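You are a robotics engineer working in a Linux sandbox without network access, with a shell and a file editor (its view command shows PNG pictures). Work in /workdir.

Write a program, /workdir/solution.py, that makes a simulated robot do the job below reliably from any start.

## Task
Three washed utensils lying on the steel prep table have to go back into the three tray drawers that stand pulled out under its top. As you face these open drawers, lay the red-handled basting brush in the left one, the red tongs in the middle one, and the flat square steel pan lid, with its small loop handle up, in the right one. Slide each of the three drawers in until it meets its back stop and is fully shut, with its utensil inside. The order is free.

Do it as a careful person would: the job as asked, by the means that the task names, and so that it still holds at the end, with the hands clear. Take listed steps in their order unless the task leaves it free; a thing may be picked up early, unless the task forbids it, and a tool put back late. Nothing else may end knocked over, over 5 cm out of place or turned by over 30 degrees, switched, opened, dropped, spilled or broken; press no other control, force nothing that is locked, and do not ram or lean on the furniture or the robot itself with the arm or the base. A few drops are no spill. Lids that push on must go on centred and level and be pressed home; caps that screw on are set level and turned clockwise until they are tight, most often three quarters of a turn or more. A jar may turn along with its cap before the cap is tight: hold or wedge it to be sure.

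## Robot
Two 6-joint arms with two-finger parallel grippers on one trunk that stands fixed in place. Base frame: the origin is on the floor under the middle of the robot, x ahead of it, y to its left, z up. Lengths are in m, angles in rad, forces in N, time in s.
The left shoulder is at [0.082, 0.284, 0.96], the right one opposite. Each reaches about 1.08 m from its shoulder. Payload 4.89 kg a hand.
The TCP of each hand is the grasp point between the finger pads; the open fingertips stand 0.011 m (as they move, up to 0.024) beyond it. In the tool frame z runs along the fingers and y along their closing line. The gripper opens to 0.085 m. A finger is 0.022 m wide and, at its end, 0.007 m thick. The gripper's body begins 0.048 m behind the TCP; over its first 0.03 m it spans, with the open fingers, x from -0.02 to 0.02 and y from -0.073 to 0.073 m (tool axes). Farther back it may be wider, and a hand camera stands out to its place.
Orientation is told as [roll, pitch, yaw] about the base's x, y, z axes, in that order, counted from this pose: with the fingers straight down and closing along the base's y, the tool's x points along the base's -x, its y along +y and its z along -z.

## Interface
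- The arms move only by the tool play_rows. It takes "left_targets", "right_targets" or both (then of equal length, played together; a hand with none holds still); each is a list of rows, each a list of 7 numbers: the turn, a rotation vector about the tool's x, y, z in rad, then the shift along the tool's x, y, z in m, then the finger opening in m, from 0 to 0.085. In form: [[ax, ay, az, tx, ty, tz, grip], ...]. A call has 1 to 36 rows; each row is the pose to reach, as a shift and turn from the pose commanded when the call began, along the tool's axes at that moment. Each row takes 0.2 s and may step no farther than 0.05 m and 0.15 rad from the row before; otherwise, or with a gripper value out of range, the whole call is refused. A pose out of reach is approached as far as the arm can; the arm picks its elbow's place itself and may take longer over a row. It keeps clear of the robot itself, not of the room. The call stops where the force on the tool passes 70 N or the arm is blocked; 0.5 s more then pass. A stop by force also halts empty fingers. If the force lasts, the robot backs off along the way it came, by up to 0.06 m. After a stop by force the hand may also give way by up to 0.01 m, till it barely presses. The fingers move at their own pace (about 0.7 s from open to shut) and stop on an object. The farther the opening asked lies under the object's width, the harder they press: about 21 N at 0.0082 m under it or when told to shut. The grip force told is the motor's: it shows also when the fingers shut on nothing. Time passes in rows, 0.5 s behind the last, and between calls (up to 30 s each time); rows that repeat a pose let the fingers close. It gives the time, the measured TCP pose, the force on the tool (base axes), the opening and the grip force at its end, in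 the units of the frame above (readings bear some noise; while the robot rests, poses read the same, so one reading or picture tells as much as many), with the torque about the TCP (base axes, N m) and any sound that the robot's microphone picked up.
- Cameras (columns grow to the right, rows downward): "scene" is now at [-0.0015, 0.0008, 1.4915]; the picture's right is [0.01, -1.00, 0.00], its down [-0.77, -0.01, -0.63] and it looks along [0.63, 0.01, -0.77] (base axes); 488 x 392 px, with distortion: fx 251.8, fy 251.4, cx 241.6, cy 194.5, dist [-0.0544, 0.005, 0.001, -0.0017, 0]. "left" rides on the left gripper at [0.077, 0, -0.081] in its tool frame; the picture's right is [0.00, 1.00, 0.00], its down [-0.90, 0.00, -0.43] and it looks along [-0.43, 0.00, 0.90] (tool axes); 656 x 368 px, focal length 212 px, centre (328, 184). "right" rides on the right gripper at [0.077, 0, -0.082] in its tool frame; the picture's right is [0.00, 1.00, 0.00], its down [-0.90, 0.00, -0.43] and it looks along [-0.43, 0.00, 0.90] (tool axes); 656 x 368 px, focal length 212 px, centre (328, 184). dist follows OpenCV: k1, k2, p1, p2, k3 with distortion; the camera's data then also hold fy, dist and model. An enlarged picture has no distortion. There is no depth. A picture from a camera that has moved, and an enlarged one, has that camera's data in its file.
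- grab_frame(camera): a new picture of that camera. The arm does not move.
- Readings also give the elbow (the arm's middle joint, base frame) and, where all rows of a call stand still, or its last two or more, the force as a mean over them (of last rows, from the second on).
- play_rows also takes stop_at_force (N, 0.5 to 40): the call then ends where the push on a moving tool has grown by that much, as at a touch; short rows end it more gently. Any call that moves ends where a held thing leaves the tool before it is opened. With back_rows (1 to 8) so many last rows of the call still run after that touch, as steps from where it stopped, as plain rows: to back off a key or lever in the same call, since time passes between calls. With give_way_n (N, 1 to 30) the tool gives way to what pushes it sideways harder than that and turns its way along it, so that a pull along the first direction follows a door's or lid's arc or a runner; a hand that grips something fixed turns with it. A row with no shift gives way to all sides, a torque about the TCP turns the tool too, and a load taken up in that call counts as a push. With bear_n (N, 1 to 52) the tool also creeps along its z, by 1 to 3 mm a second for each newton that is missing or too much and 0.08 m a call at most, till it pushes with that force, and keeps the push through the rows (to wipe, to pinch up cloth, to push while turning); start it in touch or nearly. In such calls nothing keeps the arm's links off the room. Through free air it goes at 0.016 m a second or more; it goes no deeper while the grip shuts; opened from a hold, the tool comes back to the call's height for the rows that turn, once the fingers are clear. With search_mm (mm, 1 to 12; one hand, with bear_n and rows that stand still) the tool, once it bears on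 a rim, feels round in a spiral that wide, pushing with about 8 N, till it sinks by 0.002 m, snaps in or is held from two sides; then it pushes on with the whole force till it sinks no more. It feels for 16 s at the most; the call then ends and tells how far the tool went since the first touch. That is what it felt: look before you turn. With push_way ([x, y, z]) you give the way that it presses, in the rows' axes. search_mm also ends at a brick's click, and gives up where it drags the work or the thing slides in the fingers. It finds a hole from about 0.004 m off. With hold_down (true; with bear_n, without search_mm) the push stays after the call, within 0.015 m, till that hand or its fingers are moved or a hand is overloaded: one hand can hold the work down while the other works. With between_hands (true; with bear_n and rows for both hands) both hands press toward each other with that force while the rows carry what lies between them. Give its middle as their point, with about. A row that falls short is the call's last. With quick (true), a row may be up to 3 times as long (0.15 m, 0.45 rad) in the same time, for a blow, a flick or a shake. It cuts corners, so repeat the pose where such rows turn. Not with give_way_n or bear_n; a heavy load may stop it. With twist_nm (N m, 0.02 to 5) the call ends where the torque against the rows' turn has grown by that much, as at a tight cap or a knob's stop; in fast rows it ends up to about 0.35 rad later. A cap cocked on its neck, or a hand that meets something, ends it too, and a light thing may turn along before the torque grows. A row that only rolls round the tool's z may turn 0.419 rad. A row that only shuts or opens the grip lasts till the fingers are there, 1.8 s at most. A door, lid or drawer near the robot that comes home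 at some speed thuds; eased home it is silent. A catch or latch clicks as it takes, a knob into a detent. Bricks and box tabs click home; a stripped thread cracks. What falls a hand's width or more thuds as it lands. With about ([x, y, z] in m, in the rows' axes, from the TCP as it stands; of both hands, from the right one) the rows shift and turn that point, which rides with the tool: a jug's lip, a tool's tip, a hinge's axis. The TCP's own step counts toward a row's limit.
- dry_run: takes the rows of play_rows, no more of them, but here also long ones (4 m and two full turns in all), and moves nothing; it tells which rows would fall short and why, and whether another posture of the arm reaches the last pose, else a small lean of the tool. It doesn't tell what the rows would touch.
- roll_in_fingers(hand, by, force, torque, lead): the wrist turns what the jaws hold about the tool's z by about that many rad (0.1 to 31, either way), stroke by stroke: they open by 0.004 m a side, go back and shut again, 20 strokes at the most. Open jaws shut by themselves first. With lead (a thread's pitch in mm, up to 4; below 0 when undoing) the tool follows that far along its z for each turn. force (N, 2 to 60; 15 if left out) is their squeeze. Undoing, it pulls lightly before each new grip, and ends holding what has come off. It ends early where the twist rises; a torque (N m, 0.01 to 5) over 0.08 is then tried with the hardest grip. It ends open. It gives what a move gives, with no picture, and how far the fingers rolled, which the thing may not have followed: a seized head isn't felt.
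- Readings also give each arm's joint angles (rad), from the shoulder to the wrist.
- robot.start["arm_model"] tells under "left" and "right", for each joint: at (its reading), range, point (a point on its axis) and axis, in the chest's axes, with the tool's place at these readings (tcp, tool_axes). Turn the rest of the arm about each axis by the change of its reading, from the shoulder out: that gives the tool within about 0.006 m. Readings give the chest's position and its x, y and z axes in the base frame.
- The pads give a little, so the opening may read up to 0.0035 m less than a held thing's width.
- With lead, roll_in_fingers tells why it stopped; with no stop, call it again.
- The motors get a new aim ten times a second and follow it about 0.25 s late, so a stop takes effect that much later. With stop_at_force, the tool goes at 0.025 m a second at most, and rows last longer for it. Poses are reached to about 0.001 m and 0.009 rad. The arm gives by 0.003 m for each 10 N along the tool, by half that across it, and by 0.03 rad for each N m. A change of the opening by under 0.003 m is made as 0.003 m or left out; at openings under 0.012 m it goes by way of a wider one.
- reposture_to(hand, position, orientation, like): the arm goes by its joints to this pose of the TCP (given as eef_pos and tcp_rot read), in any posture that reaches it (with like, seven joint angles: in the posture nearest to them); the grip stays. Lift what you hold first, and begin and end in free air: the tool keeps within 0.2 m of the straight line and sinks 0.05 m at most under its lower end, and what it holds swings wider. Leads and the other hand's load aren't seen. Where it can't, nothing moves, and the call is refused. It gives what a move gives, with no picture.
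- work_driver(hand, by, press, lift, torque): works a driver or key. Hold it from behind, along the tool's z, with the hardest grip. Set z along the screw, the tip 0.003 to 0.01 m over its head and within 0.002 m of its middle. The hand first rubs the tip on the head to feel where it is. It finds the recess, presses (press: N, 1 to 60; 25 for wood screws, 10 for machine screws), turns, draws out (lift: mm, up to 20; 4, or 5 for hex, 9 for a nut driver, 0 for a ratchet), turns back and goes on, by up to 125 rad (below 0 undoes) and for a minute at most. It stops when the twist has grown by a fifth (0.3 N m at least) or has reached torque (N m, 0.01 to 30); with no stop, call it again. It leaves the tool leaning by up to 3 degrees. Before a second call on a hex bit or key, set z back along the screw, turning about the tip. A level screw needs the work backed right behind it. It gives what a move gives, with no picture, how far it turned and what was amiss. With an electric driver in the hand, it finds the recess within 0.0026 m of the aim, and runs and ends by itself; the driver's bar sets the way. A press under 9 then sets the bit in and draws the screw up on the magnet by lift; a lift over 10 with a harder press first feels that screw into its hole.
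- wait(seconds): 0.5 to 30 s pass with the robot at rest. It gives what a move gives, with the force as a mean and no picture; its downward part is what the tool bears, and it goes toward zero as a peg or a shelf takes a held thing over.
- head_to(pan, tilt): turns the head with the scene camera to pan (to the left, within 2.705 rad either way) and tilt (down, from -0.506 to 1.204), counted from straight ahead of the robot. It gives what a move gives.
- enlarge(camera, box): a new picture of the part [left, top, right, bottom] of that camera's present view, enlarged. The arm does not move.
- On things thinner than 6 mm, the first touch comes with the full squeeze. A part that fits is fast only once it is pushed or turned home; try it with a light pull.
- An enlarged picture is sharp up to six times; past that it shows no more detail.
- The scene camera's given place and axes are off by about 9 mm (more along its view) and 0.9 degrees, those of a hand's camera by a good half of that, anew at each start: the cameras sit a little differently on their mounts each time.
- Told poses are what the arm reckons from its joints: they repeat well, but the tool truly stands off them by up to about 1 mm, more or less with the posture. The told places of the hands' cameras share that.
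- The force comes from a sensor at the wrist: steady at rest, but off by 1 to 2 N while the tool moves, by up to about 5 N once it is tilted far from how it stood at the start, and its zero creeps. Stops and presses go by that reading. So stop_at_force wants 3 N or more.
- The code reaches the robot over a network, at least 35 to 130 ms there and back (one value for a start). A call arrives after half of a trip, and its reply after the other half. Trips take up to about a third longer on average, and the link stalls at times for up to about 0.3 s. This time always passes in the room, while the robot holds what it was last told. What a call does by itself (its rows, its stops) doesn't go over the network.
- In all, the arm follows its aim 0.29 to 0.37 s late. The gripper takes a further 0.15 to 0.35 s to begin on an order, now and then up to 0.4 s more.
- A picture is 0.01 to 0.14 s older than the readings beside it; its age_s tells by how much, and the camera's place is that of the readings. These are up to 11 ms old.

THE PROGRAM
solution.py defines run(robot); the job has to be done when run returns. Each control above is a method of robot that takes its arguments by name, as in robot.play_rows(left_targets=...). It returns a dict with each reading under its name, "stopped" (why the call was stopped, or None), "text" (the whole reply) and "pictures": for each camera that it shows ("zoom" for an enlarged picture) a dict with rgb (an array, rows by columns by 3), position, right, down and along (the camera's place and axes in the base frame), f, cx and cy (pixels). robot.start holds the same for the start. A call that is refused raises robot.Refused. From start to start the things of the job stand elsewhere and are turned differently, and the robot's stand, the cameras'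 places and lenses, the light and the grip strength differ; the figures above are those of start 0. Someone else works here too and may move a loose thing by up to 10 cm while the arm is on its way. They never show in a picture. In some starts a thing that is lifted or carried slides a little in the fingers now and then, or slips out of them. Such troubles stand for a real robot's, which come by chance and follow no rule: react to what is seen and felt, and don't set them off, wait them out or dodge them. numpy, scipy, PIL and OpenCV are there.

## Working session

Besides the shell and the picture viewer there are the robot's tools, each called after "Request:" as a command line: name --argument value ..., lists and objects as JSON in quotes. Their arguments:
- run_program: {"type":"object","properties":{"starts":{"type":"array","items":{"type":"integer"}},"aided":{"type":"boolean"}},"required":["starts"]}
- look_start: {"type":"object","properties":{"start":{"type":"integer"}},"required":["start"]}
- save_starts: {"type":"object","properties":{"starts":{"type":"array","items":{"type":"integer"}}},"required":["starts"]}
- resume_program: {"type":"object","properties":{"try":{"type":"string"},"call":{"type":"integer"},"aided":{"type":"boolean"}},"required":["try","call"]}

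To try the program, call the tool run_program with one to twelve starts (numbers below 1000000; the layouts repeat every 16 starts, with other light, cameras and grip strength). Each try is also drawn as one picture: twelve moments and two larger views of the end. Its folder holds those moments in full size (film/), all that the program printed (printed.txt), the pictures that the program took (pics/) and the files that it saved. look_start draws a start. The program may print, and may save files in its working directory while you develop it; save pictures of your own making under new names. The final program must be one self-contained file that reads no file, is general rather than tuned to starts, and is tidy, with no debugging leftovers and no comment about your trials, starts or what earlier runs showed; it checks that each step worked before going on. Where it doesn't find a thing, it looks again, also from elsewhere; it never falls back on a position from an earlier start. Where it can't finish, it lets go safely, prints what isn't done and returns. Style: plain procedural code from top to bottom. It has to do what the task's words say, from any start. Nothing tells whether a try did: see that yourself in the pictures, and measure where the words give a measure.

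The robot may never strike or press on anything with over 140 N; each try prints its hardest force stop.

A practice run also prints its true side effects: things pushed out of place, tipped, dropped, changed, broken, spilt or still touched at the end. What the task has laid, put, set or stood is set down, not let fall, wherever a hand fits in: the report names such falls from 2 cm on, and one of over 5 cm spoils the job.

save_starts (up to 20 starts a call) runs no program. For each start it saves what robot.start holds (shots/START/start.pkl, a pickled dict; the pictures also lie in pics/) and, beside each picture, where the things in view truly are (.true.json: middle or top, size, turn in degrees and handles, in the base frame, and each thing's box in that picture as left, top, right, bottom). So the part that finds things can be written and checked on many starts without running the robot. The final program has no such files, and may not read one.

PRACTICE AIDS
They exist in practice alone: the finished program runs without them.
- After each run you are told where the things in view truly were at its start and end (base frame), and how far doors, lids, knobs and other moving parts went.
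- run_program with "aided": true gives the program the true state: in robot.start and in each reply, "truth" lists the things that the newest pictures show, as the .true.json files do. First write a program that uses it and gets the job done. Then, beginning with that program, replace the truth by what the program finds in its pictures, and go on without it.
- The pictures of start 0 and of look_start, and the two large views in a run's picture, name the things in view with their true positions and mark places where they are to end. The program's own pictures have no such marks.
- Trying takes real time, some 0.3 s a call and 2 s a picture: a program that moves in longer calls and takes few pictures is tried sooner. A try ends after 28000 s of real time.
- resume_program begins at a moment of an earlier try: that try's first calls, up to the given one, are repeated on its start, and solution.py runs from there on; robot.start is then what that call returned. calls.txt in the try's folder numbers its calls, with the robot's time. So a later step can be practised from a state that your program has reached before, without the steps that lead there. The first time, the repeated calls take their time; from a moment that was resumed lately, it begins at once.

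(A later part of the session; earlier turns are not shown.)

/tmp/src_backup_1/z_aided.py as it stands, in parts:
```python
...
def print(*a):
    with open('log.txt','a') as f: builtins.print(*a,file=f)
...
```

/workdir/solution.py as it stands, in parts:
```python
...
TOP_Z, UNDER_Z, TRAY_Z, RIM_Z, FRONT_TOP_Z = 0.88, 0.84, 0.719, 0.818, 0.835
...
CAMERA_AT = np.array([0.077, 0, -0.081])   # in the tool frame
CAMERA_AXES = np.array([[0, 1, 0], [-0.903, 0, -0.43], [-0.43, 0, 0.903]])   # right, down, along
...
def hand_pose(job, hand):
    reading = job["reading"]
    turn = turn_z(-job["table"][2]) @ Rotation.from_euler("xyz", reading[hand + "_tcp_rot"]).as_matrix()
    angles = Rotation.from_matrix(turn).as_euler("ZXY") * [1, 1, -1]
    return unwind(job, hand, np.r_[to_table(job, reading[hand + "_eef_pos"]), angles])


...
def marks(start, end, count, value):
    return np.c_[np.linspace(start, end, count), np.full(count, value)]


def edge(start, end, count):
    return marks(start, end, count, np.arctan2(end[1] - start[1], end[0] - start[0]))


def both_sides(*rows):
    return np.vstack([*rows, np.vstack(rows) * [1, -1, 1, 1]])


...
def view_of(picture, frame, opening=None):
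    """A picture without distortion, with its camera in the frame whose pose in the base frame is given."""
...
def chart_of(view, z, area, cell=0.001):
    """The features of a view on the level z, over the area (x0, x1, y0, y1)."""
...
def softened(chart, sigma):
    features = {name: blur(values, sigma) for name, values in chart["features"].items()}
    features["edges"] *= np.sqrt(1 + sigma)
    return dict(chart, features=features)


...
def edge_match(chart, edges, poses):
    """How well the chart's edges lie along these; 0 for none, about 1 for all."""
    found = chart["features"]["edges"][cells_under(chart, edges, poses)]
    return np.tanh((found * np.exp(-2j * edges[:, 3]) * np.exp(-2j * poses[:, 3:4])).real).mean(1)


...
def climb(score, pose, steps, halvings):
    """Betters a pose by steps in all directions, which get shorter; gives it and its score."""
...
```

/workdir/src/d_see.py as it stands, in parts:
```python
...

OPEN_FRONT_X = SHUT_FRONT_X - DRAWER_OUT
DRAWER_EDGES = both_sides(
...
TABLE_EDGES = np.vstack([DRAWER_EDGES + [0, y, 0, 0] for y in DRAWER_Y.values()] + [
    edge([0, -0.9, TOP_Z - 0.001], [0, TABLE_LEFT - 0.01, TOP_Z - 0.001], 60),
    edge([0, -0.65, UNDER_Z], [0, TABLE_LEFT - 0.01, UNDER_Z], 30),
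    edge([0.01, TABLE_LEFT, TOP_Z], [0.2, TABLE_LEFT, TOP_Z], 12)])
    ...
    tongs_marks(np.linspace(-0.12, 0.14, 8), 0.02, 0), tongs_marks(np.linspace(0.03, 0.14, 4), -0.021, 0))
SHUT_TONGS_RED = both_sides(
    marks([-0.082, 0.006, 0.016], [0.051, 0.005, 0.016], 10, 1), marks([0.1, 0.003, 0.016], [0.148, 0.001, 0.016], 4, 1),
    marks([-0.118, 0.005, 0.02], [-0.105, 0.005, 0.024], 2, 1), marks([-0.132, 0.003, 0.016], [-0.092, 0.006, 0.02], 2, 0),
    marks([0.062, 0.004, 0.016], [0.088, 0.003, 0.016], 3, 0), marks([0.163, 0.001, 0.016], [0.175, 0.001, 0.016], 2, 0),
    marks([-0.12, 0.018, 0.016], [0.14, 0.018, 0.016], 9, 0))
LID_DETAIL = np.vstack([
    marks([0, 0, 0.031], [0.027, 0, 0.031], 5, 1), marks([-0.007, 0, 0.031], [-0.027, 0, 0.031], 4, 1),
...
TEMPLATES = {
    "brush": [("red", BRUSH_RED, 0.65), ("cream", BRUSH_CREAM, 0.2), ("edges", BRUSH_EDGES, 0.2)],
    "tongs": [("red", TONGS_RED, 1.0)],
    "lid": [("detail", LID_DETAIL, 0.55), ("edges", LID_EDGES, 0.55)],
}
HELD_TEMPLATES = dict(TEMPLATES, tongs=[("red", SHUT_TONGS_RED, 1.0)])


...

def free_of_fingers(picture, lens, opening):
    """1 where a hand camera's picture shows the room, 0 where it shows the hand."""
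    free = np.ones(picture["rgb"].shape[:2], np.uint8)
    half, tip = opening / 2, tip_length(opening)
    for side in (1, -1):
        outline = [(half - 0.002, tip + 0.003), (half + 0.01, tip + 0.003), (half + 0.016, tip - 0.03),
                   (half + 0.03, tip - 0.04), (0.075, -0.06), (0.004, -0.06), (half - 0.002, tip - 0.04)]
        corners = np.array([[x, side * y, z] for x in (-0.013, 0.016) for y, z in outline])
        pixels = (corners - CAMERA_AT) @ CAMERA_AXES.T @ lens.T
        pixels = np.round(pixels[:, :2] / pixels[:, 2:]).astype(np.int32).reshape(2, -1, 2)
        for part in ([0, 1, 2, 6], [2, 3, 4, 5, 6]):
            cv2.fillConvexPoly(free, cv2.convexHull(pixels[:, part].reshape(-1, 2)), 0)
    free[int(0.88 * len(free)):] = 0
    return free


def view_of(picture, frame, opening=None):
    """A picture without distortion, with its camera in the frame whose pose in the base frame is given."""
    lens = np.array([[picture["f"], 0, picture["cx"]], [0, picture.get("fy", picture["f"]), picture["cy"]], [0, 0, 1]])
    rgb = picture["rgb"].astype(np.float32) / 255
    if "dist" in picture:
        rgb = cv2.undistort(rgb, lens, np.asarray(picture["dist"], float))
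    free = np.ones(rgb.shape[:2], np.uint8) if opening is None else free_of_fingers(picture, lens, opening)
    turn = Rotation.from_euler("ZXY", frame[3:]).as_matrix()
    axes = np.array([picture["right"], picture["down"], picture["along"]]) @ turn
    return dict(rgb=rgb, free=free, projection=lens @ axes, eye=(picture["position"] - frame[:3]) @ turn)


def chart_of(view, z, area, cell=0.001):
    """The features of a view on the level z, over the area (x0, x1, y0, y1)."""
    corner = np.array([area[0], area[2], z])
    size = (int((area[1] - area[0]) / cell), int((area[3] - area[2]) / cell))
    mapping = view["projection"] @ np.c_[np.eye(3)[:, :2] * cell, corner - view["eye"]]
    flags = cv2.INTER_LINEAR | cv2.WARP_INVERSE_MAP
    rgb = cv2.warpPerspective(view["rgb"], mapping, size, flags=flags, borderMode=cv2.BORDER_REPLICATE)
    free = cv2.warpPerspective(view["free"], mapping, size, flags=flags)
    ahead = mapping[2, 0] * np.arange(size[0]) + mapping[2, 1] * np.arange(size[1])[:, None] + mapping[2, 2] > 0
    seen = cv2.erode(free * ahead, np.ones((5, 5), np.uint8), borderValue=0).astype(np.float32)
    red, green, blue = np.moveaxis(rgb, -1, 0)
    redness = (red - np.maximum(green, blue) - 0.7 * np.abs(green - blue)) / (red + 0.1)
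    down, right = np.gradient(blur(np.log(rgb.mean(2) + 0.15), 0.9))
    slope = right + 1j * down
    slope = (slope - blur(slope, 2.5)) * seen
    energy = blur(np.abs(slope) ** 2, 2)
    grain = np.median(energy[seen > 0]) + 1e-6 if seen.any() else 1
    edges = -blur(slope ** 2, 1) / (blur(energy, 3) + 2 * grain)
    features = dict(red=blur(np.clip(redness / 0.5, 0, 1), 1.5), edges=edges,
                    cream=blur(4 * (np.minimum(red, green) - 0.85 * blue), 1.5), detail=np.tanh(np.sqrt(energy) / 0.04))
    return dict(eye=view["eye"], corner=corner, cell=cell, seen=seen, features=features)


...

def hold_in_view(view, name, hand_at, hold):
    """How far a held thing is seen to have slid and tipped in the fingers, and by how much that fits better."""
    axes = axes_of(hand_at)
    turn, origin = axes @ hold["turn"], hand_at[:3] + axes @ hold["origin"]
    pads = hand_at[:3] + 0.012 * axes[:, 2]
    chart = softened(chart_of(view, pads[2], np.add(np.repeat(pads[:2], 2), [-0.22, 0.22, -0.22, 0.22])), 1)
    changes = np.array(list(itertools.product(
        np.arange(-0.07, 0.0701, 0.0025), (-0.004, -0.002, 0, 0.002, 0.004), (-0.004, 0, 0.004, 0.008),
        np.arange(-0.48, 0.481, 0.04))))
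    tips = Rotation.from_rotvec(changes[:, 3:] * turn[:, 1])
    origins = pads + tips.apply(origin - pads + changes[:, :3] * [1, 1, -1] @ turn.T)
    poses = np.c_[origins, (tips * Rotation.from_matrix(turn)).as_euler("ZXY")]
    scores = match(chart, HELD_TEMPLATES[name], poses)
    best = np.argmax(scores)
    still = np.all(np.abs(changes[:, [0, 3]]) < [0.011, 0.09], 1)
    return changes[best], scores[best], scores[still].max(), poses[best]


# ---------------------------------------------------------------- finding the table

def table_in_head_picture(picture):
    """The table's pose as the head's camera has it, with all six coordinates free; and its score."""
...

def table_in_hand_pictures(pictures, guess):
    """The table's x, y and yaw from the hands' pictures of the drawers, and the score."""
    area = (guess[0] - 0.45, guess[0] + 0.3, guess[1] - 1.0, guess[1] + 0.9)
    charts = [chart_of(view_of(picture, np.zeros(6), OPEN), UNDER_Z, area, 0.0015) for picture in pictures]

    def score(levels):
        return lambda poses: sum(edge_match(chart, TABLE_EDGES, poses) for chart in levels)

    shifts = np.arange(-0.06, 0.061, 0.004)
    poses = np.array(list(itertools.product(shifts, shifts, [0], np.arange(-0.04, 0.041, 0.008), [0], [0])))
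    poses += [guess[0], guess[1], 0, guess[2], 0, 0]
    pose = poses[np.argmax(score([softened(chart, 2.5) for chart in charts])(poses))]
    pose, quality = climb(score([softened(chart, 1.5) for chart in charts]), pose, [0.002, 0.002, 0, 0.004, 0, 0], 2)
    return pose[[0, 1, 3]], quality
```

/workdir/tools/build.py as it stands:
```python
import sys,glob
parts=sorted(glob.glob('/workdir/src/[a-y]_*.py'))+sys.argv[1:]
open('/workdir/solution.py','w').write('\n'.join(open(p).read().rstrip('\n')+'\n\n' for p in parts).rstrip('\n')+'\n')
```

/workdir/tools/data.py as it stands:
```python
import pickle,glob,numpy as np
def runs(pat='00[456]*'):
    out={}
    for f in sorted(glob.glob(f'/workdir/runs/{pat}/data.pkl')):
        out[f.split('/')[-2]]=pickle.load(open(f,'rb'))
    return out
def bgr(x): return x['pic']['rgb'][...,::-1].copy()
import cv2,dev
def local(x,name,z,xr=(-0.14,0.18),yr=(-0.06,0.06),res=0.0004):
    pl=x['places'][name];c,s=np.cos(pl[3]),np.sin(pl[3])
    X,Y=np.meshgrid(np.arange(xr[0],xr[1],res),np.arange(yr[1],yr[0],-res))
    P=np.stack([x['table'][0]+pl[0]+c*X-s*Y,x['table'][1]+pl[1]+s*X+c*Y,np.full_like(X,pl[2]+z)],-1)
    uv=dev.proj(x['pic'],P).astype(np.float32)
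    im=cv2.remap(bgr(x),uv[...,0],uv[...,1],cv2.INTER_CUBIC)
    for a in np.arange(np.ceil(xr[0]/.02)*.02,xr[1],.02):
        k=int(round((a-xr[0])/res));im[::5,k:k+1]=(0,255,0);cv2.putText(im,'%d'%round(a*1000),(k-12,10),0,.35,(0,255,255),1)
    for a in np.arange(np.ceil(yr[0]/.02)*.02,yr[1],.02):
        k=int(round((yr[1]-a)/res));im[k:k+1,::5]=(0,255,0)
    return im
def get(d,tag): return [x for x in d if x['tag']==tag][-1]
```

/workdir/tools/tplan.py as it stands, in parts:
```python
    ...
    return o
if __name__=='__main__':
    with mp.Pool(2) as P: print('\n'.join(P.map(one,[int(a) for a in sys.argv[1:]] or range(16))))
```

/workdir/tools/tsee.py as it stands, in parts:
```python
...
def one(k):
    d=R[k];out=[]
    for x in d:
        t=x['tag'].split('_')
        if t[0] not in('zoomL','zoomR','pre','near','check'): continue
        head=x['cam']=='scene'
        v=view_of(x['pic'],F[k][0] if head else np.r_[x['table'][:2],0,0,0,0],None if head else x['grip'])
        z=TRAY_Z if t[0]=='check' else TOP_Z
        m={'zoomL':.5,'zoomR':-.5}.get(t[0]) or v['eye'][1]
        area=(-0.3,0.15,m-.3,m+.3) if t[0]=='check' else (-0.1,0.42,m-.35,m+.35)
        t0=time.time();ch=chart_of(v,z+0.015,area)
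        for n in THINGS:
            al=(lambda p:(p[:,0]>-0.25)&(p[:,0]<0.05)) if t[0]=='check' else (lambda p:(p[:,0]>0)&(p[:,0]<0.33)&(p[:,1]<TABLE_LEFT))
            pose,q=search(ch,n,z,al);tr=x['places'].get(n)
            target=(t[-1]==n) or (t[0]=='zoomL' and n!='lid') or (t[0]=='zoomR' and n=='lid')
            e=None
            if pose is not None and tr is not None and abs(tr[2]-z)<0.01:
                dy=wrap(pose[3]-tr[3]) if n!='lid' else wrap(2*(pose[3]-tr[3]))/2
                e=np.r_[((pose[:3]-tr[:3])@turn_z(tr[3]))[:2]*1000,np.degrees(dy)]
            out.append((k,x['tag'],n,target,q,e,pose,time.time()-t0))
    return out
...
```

View /workdir/views/fing.png

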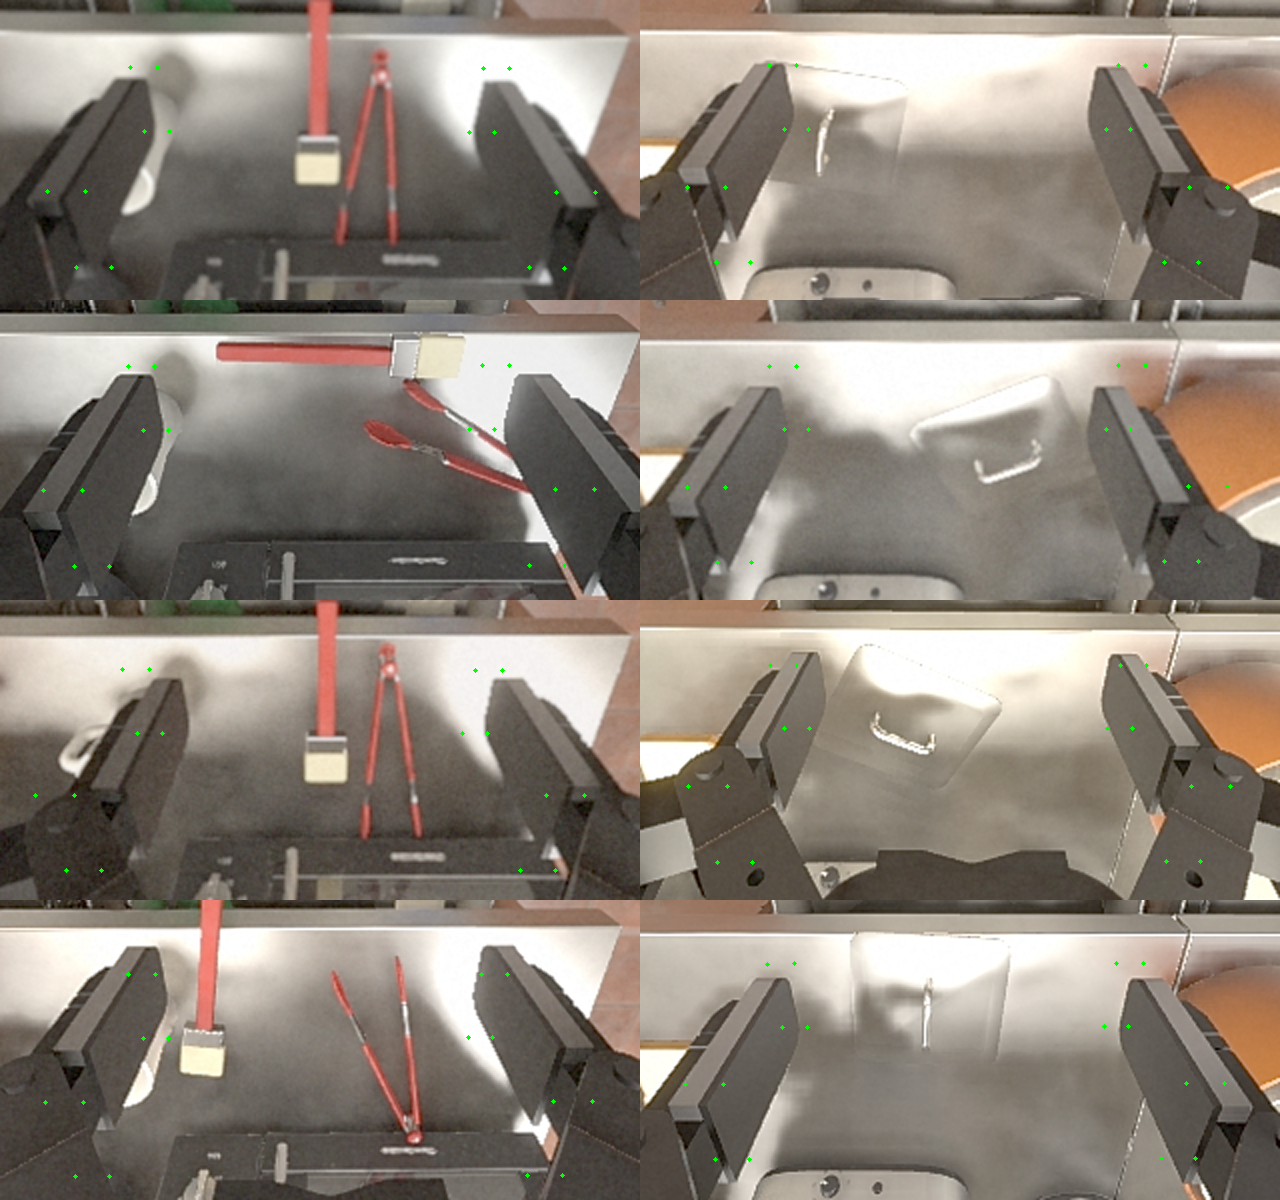

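```bash
cd /workdir/tools; cat > tfing.py <<'E'
import sys,time;sys.path.insert(0,'/workdir')
from data import *
from solution import *
np.set_printoptions(precision=1,suppress=True,linewidth=200)
R=runs()
def hframe(r,h): return np.r_[r[h+'_eef_pos'],Rotation.from_euler('xyz',r[h+'_tcp_rot']).as_euler('ZXY')]
def along_finger(x,y,z0,z1,n): return marks([x,y,z0],[x,y,z1],n,np.arctan2(y,x+CAMERA_AT[0]))
H=0.0425
PAD=both_sides(along_finger(-.011,H+.007,-.006,.022,6),along_finger(-.011,H,-.006,.022,4),along_finger(.011,H,-.005,.018,6),
   edge([-.006,H,-.011],[.005,H,-.011],4),edge([-.011,H+.002,-.0095],[-.011,H+.005,-.0095],3),edge([-.011,H+.002,.0265],[-.011,H+.005,.0265],2))
def mount(pic,r,h):
    ch=chart_of(view_of(pic,hframe(r,h)),0,(-0.06,0.07,-0.1,0.1),0.0005)
    s=np.arange(-0.012,0.0121,0.0015)
    poses=np.array(list(itertools.product(s,s,s,[0],[0],[0])))
    soft=softened(ch,1.5)
    p=poses[np.argmax(edge_match(soft,PAD,poses))]
    return climb(lambda p:edge_match(ch,PAD,p),p,[.0007,.0007,.0007,0,0,0],1)
if __name__=='__main__':
    M={};ims=[]
    for k in R:
        o='%-12s'%k
        for h in('left','right'):
            L=[x for x in R[k] if x['cam']==h and abs(x['grip']-.085)<.002 and x['tag'].split('_')[0] in('survey','check','pre')]
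            F=[mount(x['pic'],x['reading'],h) for x in L]
            P=np.array([f[0][:3] for f in F]);M[k,h]=P[0]
            o+=' | %s q%.2f dev %s'%(P[0]*1000,F[0][1],np.abs(P-P[0]).max(0)*1000)
        print(o)
    A=np.array(list(M.values()))*1000;print(A.mean(0),A.std(0))
    pickle.dump(M,open('/workdir/views/mounts.pkl','wb'))
E
python tfing.py
```

```text
004_start0   | [-0.  -0.7  4.5] q0.36 dev [8.2 4.1 6. ] | [  7.2  -0.7 -11.7] q0.33 dev [17.7  8.6 22.1]
005_start14  | [-5.3  4.1  8.6] q0.43 dev [1.1 1.5 1.1] | [ 6.3 -4.5 -0.8] q0.38 dev [0.7 0.4 2.3]
005_start15  | [ 4.5  7.8 -4.1] q0.39 dev [9.  4.9 9.3] | [  4.1   3.  -12.3] q0.37 dev [9.7 3.8 9.3]
005_start2   | [ -2.2   5.3 -12.7] q0.42 dev [ 9.4  6.4 13.8] | [-0.4  2.2  4.8] q0.42 dev [0.4 0.7 0.5]
005_start4   | [3.  7.1 7.4] q0.41 dev [7.5 4.5 9.7] | [ 5.6 -0.  -7.5] q0.36 dev [5.6 3.  6. ]
005_start7   | [-1.5  3.4 -2.2] q0.42 dev [11.9  6.4 13.5] | [ 2.6  5.3 -1.2] q0.41 dev [ 8.2  6.2 11.9]
005_start8   | [4.5 1.1 1.5] q0.30 dev [8.6 3.8 6.8] | [ 2.9 -4.2  2.3] q0.35 dev [5.7 3.  7.1]
006_start1   | [-0.4 -0.7 -5.7] q0.40 dev [10.8  6.  12.7] | [-11.7  -5.3   0.8] q0.35 dev [11.6  5.6  7.9]
006_start10  | [-1.2  4.1 -2.6] q0.34 dev [ 5.   4.9 10.1] | [0.3 2.6 0.4] q0.45 dev [6.3 3.1 5.5]
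006_start11  | [-1.5  6.8  4.5] q0.31 dev [1.4 0.8 3.3] | [-0.   4.9  1.5] q0.45 dev [2.2 1.5 2.2]
006_start12  | [-3.   6.3 -0. ] q0.44 dev [ 9.   4.8 12.3] | [ 3.   1.5 -3.4] q0.42 dev [11.2  6.  14.6]
006_start13  | [ 5.2 -0.7 -4.1] q0.38 dev [12.2  6.  14.9] | [-1.5 -2.3 -1.9] q0.42 dev [10.8  5.5 13. ]
006_start3   | [  2.6   3.  -12. ] q0.33 dev [15.3  8.6 21.7] | [-0.   1.9 -1.1] q0.40 dev [4.8 3.1 5.2]
006_start5   | [-1.5  0.8  9.3] q0.34 dev [4.5 3.7 7.8] | [-0.  3. -3.] q0.41 dev [5.2 3.7 5.2]
006_start6   | [ 1.1  9.  -3.5] q0.39 dev [13.5  7.8 15.1] | [-1.9  1.5  4. ] q0.36 dev [4.1 3.  3.5]
006_start9   | [-12.3  -6.8  -1.2] q0.36 dev [2.1 1.4 4.1] | [ 1.8 -4.9 -1.9] q0.41 dev [0.7 0.  0. ]
[ 0.3  1.7 -1.3] [4.3 4.  5.6]
```

```bash
cd /workdir/tools; cat > /tmp/f2.py <<'E'
import sys;sys.path.insert(0,'/workdir/tools')
from tfing import *
ims=[]
for k,h in (('005_start14','left'),('005_start15','right'),('006_start13','left')):
    x=[x for x in R[k] if x['tag']=='survey' and x['cam']==h][0]
    v=view_of(x['pic'],hframe(x['reading'],h));pose,q=mount(x['pic'],x['reading'],h)
    S=4
    im=cv2.resize((v['rgb'][...,::-1]**0.55*255).astype(np.uint8)[200:310,170:490],None,fx=S,fy=S,interpolation=cv2.INTER_CUBIC)
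    for P in PAD:
        p=v['projection']@(P[:3]+pose[:3]-v['eye']);p=(p[:2]/p[2]-[170,200]+.5)*S-.5
        cv2.circle(im,tuple(np.rint(p).astype(int)),2,(0,255,0),-1)
    ims.append(im);print(pose*1000,q)
cv2.imwrite('/workdir/views/fing.png',np.vstack(ims))
E
python /tmp/f2.py
```

```text
[-5.3  4.1  8.6  0.   0.   0. ] 0.43457589473762986
[  4.1   3.  -12.3   0.    0.    0. ] 0.367879044621331
[ 5.2 -0.7 -4.1  0.   0.   0. ] 0.3837773151423283
```

View /workdir/views/fing.png

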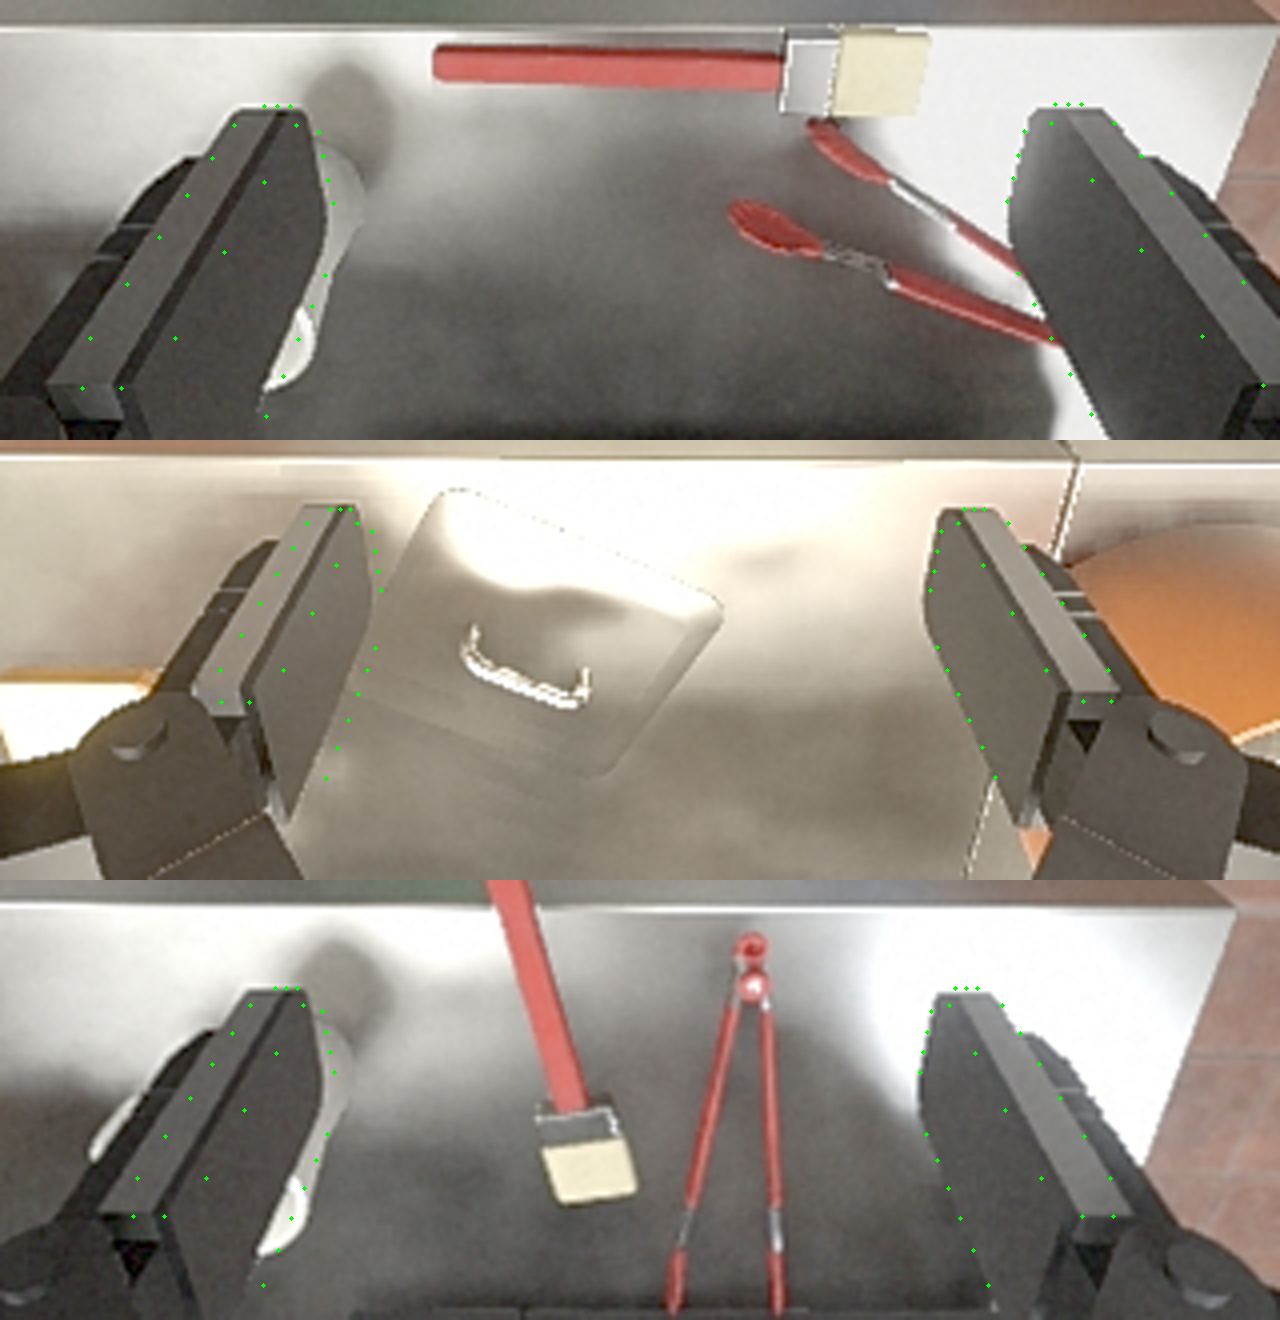

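```bash
cd /workdir/tools; cat > /tmp/f3.py <<'E'
import sys;sys.path.insert(0,'/workdir/tools')
from tfing import *
def pad(g):
    yo,yl,yi,xn,xf,zt,zc,ze=g
    return both_sides(along_finger(xn,yo,-.006,.022,6),along_finger(xn,yl,-.006,.022,4),along_finger(xf,yi,-.005,.018,6),
   edge([-.006,yi,zt],[.005,yi,zt],4),edge([xn,yi+.002,zc],[xn,yo-.002,zc],3),edge([xn,yl+.0015,ze],[xn,yo-.0015,ze],2))
C=[]
for k in R:
    for x in R[k]:
        if x['tag']=='survey':
            ch=chart_of(view_of(x['pic'],hframe(x['reading'],x['cam'])),0,(-0.06,0.07,-0.1,0.1),0.0005);C.append((ch,softened(ch,1.5)))
s=np.arange(-0.015,0.0151,0.0015);G=np.array(list(itertools.product(s,s,s,[0],[0],[0])))
g=np.array([.051,.0445,.0425,-.011,.011,-.011,-.0095,.0265])
for it in range(4):
    P=pad(g);F=[climb(lambda p:edge_match(ch,P,p),G[np.argmax(edge_match(so,P,G))],[.0007,.0007,.0007,0,0,0],1) for ch,so in C]
    A=np.array([f[0] for f in F]);print(g*1000,np.mean([f[1] for f in F]).round(3),np.min([f[1] for f in F]).round(3),A.mean(0)[:3]*1000,A.std(0)[:3]*1000)
    for rep in range(2):
      for i in (0,1,2,4,5,6,7):
        best=None
        for d in (0,-.0005,.0005,-.001,.001):
            h=g.copy();h[i]+=d;P=pad(h)
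            q=np.mean([climb(lambda p:edge_match(ch,P,p),a,[.0005,.0005,.0005,0,0,0],0)[1] for (ch,so),a in zip(C,A)])
            if not best or q>best[0]+1e-4: best=(q,h)
        g=best[1]
E
time python /tmp/f3.py
```

```text
[ 51.   44.5  42.5 -11.   11.  -11.   -9.5  26.5] 0.374 0.287 [ 4.4  3.7 -6.9] [5.9 5.3 7.2]
[ 50.5  45.   42.5 -11.   11.5 -10.5  -9.5  26.5] 0.385 0.298 [ 5.9  4.6 -8.9] [4.9 4.5 5.9]
[ 50.5  45.   42.5 -11.   11.5 -10.5  -9.5  26.5] 0.385 0.298 [ 5.9  4.6 -8.9] [4.9 4.5 5.9]
[ 50.5  45.   42.5 -11.   11.5 -10.5  -9.5  26.5] 0.385 0.298 [ 5.9  4.6 -8.9] [4.9 4.5 5.9]
real	0m9.070s
user	0m8.393s
sys	0m0.888s
```

```bash
cd /workdir/tools; cat >> tfing.py <<'E'
E
python - <<'E'
s=open('/workdir/tools/tfing.py').read()
s=s.replace("H=0.0425\n","H=0.0425\ndef both_sides(*rows): return np.vstack([*rows,np.vstack(rows)*[1,-1,1,-1]])\n")
open('/workdir/tools/tfing.py','w').write(s)
E
time python /tmp/f3.py
```

```text
[ 51.   44.5  42.5 -11.   11.  -11.   -9.5  26.5] 0.672 0.541 [ 0.   0.6 -0.1] [3.6 3.4 5.1]
[ 50.   44.5  43.  -11.   10.5 -12.5 -10.   27.5] 0.78 0.669 [-0.1  0.6  0.4] [3.3 3.3 4.9]
[ 50.   44.5  43.  -11.   10.5 -12.5 -10.   27.5] 0.78 0.669 [-0.1  0.6  0.4] [3.3 3.3 4.9]
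[ 50.   44.5  43.  -11.   10.5 -12.5 -10.   27.5] 0.78 0.669 [-0.1  0.6  0.4] [3.3 3.3 4.9]
real	0m8.913s
user	0m8.234s
sys	0m0.920s
```

```bash
cd /workdir; python - <<'E'
import re
s=open('src/d_see.py').read()
# drop the in-hand check
a=s.index("SHUT_TONGS_RED = ");b=s.index("LID_DETAIL = ");s=s[:a]+s[b:]
s=s.replace('HELD_TEMPLATES = dict(TEMPLATES, tongs=[("red", SHUT_TONGS_RED, 1.0)])\n','')
a=s.index("def hold_in_view");b=s.index("# ---------------------------------------------------------------- finding the table");s=s[:a]+s[b:]
s=s.replace('''OPEN_FRONT_X = SHUT''','''def pad_edges(side):
    """The edges of an open finger pad as the hand's camera sees them, with the fingers straight down."""
    inner, seam, outer = side * 0.043, side * 0.0445, side * 0.05
    upright = [marks([x, y, -0.006], [x, y, 0.02], 5, np.arctan2(y, x + CAMERA_AT[0]))
               for x, y in ((-0.011, outer), (-0.011, seam), (0.0105, inner))]
    across = [edge([-0.011, seam, z], [-0.011, outer - side * 0.002, z], 3) for z in (-0.01, 0.0275)]
    return np.vstack([*upright, *across, edge([-0.006, inner, -0.0125], [0.005, inner, -0.0125], 4)])


PAD_EDGES = np.vstack([pad_edges(1), pad_edges(-1)])
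OPEN_FRONT_X = SHUT''')
s=s.replace('''        pixels = (corners - CAMERA_AT) @ CAMERA_AXES.T @ lens.T
''','''        pixels = ((corners - CAMERA_AT) @ CAMERA_AXES.T - shift) @ lens.T
''').replace("def free_of_fingers(picture, lens, opening):","def free_of_fingers(picture, lens, opening, shift):")
a=s.index("def view_of");b=s.index("def chart_of")
s=s[:a]+'''def view_of(picture, frame, opening=None, shift=np.zeros(3)):
    """A picture without distortion, with its camera in the frame whose pose in the base frame is given.

    For a hand's camera, `opening` is that of the fingers and `shift` what mount_shift has found.
    """
    lens = np.array([[picture["f"], 0, picture["cx"]], [0, picture.get("fy", picture["f"]), picture["cy"]], [0, 0, 1]])
    rgb = picture["rgb"].astype(np.float32) / 255
    if "dist" in picture:
        rgb = cv2.undistort(rgb, lens, np.asarray(picture["dist"], float))
    free = np.ones(rgb.shape[:2], np.uint8) if opening is None else free_of_fingers(picture, lens, opening, shift)
    turn = Rotation.from_euler("ZXY", frame[3:]).as_matrix()
    axes = np.array([picture["right"], picture["down"], picture["along"]]) @ turn
    return dict(rgb=rgb, free=free, axes=axes, projection=lens @ axes,
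                eye=(picture["position"] - frame[:3]) @ turn + shift @ axes)


'''+s[b:]
a=s.index("def table_in_hand_pictures")
s=s[:a]+'''def table_in_hand_views(views, guess):
    """The table's x, y and yaw from the hands' views of the drawers in the base frame, and the score."""
    area = (guess[0] - 0.45, guess[0] + 0.3, guess[1] - 1.0, guess[1] + 0.9)
    charts = [chart_of(view, UNDER_Z, area, 0.0015) for view in views]

    def score(levels):
        return lambda poses: sum(edge_match(chart, TABLE_EDGES, poses) for chart in levels) / len(levels)

    shifts = np.arange(-0.06, 0.061, 0.004)
    poses = np.array(list(itertools.product(shifts, shifts, [0], np.arange(-0.04, 0.041, 0.008), [0], [0])))
    poses += [guess[0], guess[1], 0, guess[2], 0, 0]
    pose = poses[np.argmax(score([softened(chart, 2.5) for chart in charts])(poses))]
    pose, quality = climb(score([softened(chart, 1.5) for chart in charts]), pose, [0.002, 0.002, 0, 0.004, 0, 0], 2)
    return pose[[0, 1, 3]], quality


def mount_shift(picture, position, rotation):
    """How far a hand's camera sits off its told place, along its own axes, as the open fingers show it."""
    view = view_of(picture, np.r_[position, Rotation.from_euler("xyz", rotation).as_euler("ZXY")])
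    chart = chart_of(view, 0, (-0.06, 0.07, -0.1, 0.1), 0.0005)
    shifts = np.arange(-0.018, 0.0181, 0.0015)
    poses = np.array(list(itertools.product(shifts, shifts, shifts, [0], [0], [0])))
    pose = poses[np.argmax(edge_match(softened(chart, 1.5), PAD_EDGES, poses))]
    pose, quality = climb(lambda p: edge_match(chart, PAD_EDGES, p), pose, [0.0007, 0.0007, 0.0007, 0, 0, 0], 1)
    return view["axes"] @ -pose[:3] if quality > 0.5 else np.zeros(3)
'''
open('src/d_see.py','w').write(s)
E
python tools/build.py; cd tools; cat > ttable.py <<'E'
import sys,time;sys.path.insert(0,'/workdir')
from data import *
import solution as S
np.set_printoptions(precision=1,suppress=True,linewidth=200)
R=runs(sys.argv[1] if len(sys.argv)>1 else '00[456]*');F={}
for k,d in R.items():
    f,q=S.table_in_head_picture(d[0]['pic'])
    g=f[:3]+S.Rotation.from_euler('ZXY',f[3:]).apply([0,0,S.UNDER_Z])
    sv=[x for x in d if x['tag']=='survey']
    M={x['cam']:S.mount_shift(x['pic'],x['reading'][x['cam']+'_eef_pos'],x['reading'][x['cam']+'_tcp_rot']) for x in sv}
    tb,q2=S.table_in_hand_views([S.view_of(x['pic'],np.zeros(6),S.OPEN,M[x['cam']]) for x in sv],[g[0],g[1],f[3]])
    T=d[0]['table'];F[k]=(f,tb,M)
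    print('%-12s'%k,'head',(g-[T[0],T[1],.84])*1000,'%.2f'%q,'hands',(tb-T)*[1000,1000,57.3],'%.2f'%q2,M['left']*1000,M['right']*1000)
pickle.dump(F,open('/workdir/views/frames.pkl','wb'))
E
python ttable.py; sed -i "s/None if head else x\['grip'\])/None if head else x['grip'],np.zeros(3) if head else F[k][2][x['cam']])/" tsee.py; python tsee.py
```

```text
004_start0   head [-2.   8.5 13. ] 0.75 hands [-1.  -1.   0.1] 0.47 [ 1.9 -1.5  5. ] [ 4.8 -0.1 -3.4]
005_start14  head [1.  7.2 3.5] 0.72 hands [-0.5  1.2  0.2] 0.52 [-3.7  0.6 11.9] [ 5.6 -5.2 -1.2]
005_start15  head [11.  -7.5 10.4] 0.72 hands [ 0.5  0.5 -0.1] 0.53 [-7.1 -2.5 -4.5] [ -1.8   1.5 -11.7]
005_start2   head [  5.   17.2 -12. ] 0.71 hands [-1.5 -2.3 -0.1] 0.49 [-1.1  8.1  1.3] [-0.8 -1.9  7.4]
005_start4   head [ 23.5 -11.8 -10. ] 0.74 hands [-0.   2.7 -0. ] 0.53 [-5.7 -5.1  7. ] [ 1.2 -1.8 -7.5]
005_start7   head [-11.   14.5 -12.7] 0.71 hands [-3.   2.5  0.1] 0.52 [-2.7  1.9  0.5] [-4.5 -1.9 -0.5]
005_start8   head [ 17.  -13.8  -1.8] 0.75 hands [ 1.5 -3.8 -0. ] 0.52 [-0.4 -4.5 -0.1] [ 1.9 -6.3 -5.9]
006_start1   head [ -6.   10.2 -10.6] 0.76 hands [-2.5  1.2 -0.3] 0.50 [ 1.9  3.6 -4.9] [ 0.8  2.5 -3.3]
006_start10  head [  2.5   0.7 -21. ] 0.74 hands [ 1.5 -2.3 -0. ] 0.51 [-3.4  1.8  1.3] [-1.5 -0.3  0.6]
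006_start11  head [ 6.  -4.9 11.5] 0.71 hands [ 2.   0.6 -0.1] 0.48 [-6.  -0.3  4.1] [-4.1 -0.7  1.4]
006_start12  head [ 1.5 24.7 -2.8] 0.76 hands [-2.   0.7 -0.1] 0.50 [-5.2  2.3  3.9] [-0.3 -1.3 -2.3]
006_start13  head [-8.  15.9  0.2] 0.75 hands [-3.  -0.1  0.2] 0.51 [ 1.8 -2.9 -3.6] [3.7 2.2 1.5]
006_start3   head [  5.   5. -13.] 0.70 hands [-0. -1. -0.] 0.51 [2.3 2.5 3.3] [-1.2  0.3  0.2]
006_start5   head [ 8.  21.  11.6] 0.73 hands [ 3.  -1.   0.3] 0.51 [ 0.  -2.6 10.8] [-1.8  1.6 -2.6]
006_start6   head [ -5.5  -8.3 -10.7] 0.70 hands [ 0.5  0.7 -0.1] 0.52 [-4.1  1.5  6.6] [-0.3  1.   4.2]
006_start9   head [-14.5  -8.2   7.7] 0.74 hands [-0.5  0.8 -0. ] 0.49 [ 2.6  6.4 -8. ] [ 6.  -0.6 -1.1]
brush zoom 16/16 q [0.68 0.73 0.8 ] mean [-3.5  -0.95 -0.22] sd [2.21 5.22 1.22] max [ 7.05 13.6   2.01]
brush pre 19/20 q [0.89 0.91 0.95] mean [-1.45 -0.4   0.13] sd [3.37 1.11 0.93] max [6.38 2.25 1.89]
   MISS 005_start4 pre_brush 0.00 None None
brush near 18/19 q [0.73 0.74 0.87] mean [-3.62  0.52 -0.05] sd [2.48 2.82 0.7 ] max [ 7.98 10.48  1.43]
   MISS 005_start4 near_brush 0.00 None None
brush check 16/16 q [0.93 0.93 0.97] mean [-2.78 -0.2  -0.09] sd [2.03 1.54 0.53] max [5.66 3.23 1.14]
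   false 005_start15 check_lid 0.58 [  -72.7  -1166.25     0.88] [-0.15 -0.75  0.72  6.3 ]
   false 005_start14 check_tongs 0.58 [  43.56 -444.71   -5.03] [ 0.02 -0.03  0.72  0.09]
   false 006_start3 check_tongs 0.56 [  46.91 -422.59  -16.99] [ 0.02 -0.01  0.72  6.16]
   false 006_start3 check_lid 0.54 [ -260.2  -1126.82   -11.58] [-0.16 -0.76  0.72 -0.03]
   false 005_start8 check_lid 0.53 [ -260.68 -1127.71   -11.43] [-0.16 -0.76  0.72 -0.03]
   false 005_start14 near_tongs 0.53 None [0.18 0.64 0.88 4.27]
tongs zoom 16/16 q [0.7  0.7  0.83] mean [ 0.79 -1.97  0.08] sd [5.24 3.93 0.57] max [11.47  9.47  1.43]
tongs pre 16/16 q [0.78 0.8  0.92] mean [-0.77 -0.28  0.09] sd [3.98 1.24 0.5 ] max [8.33 2.4  0.86]
tongs near 16/16 q [0.71 0.76 0.8 ] mean [-0.05  0.06  0.05] sd [3.22 1.02 0.66] max [8.81 2.28 1.69]
tongs check 16/16 q [0.85 0.86 0.91] mean [-0.34 -0.31 -0.05] sd [1.36 1.75 0.55] max [2.7  4.96 1.42]
   false 006_start1 zoomR 0.62 [  70.77 -785.08  -10.57] [ 0.21 -0.26  0.88  6.1 ]
   false 006_start5 zoomR 0.61 [  78.1  -788.    -14.15] [ 0.21 -0.27  0.88  6.04]
   false 005_start7 zoomR 0.60 [-359.6  -782.83  -39.85] [ 0.24 -0.27  0.88  6.13]
   false 004_start0 zoomR 0.60 [  96.22 -783.06   -5.14] [ 0.23 -0.26  0.88  6.19]
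   false 005_start14 zoomR 0.58 [737.13 537.14 107.14] [ 0.22 -0.26  0.88  6.02]
   false 005_start4 zoomR 0.55 [ -93.12 -795.98  -23.3 ] [ 0.26 -0.25  0.88 -0.09]
lid zoom 16/16 q [0.65 0.7  0.76] mean [-0.8  -0.95  0.07] sd [5.49 4.5  0.97] max [ 8.58 11.72  2.03]
lid pre 17/17 q [0.79 0.79 0.86] mean [-0.08 -0.42 -0.08] sd [2.   0.97 0.61] max [3.18 3.04 1.28]
lid near 17/17 q [0.6  0.64 0.74] mean [-0.2  -0.28  0.39] sd [2.11 0.89 0.89] max [4.34 2.35 2.12]
lid check 16/16 q [0.81 0.81 0.91] mean [ 0.54  0.41 -0.01] sd [1.84 2.09 0.62] max [3.69 4.5  1.25]
   false 006_start1 check_brush 0.71 None [-0.    0.47  0.71  3.16]
   false 006_start10 check_brush 0.68 None [0.   0.47 0.71 0.  ]
   false 005_start2 check_brush 0.68 None [-0.17  0.41  0.73  3.15]
   false 006_start3 check_tongs 0.67 None [-0.15 -0.13  0.7   3.15]
   false 006_start11 check_tongs 0.67 None [-0.15 -0.12  0.72 -0.04]
   false 006_start5 check_tongs 0.66 None [-0.14 -0.12  0.72 -0.01]
time 0.783969513145653
```

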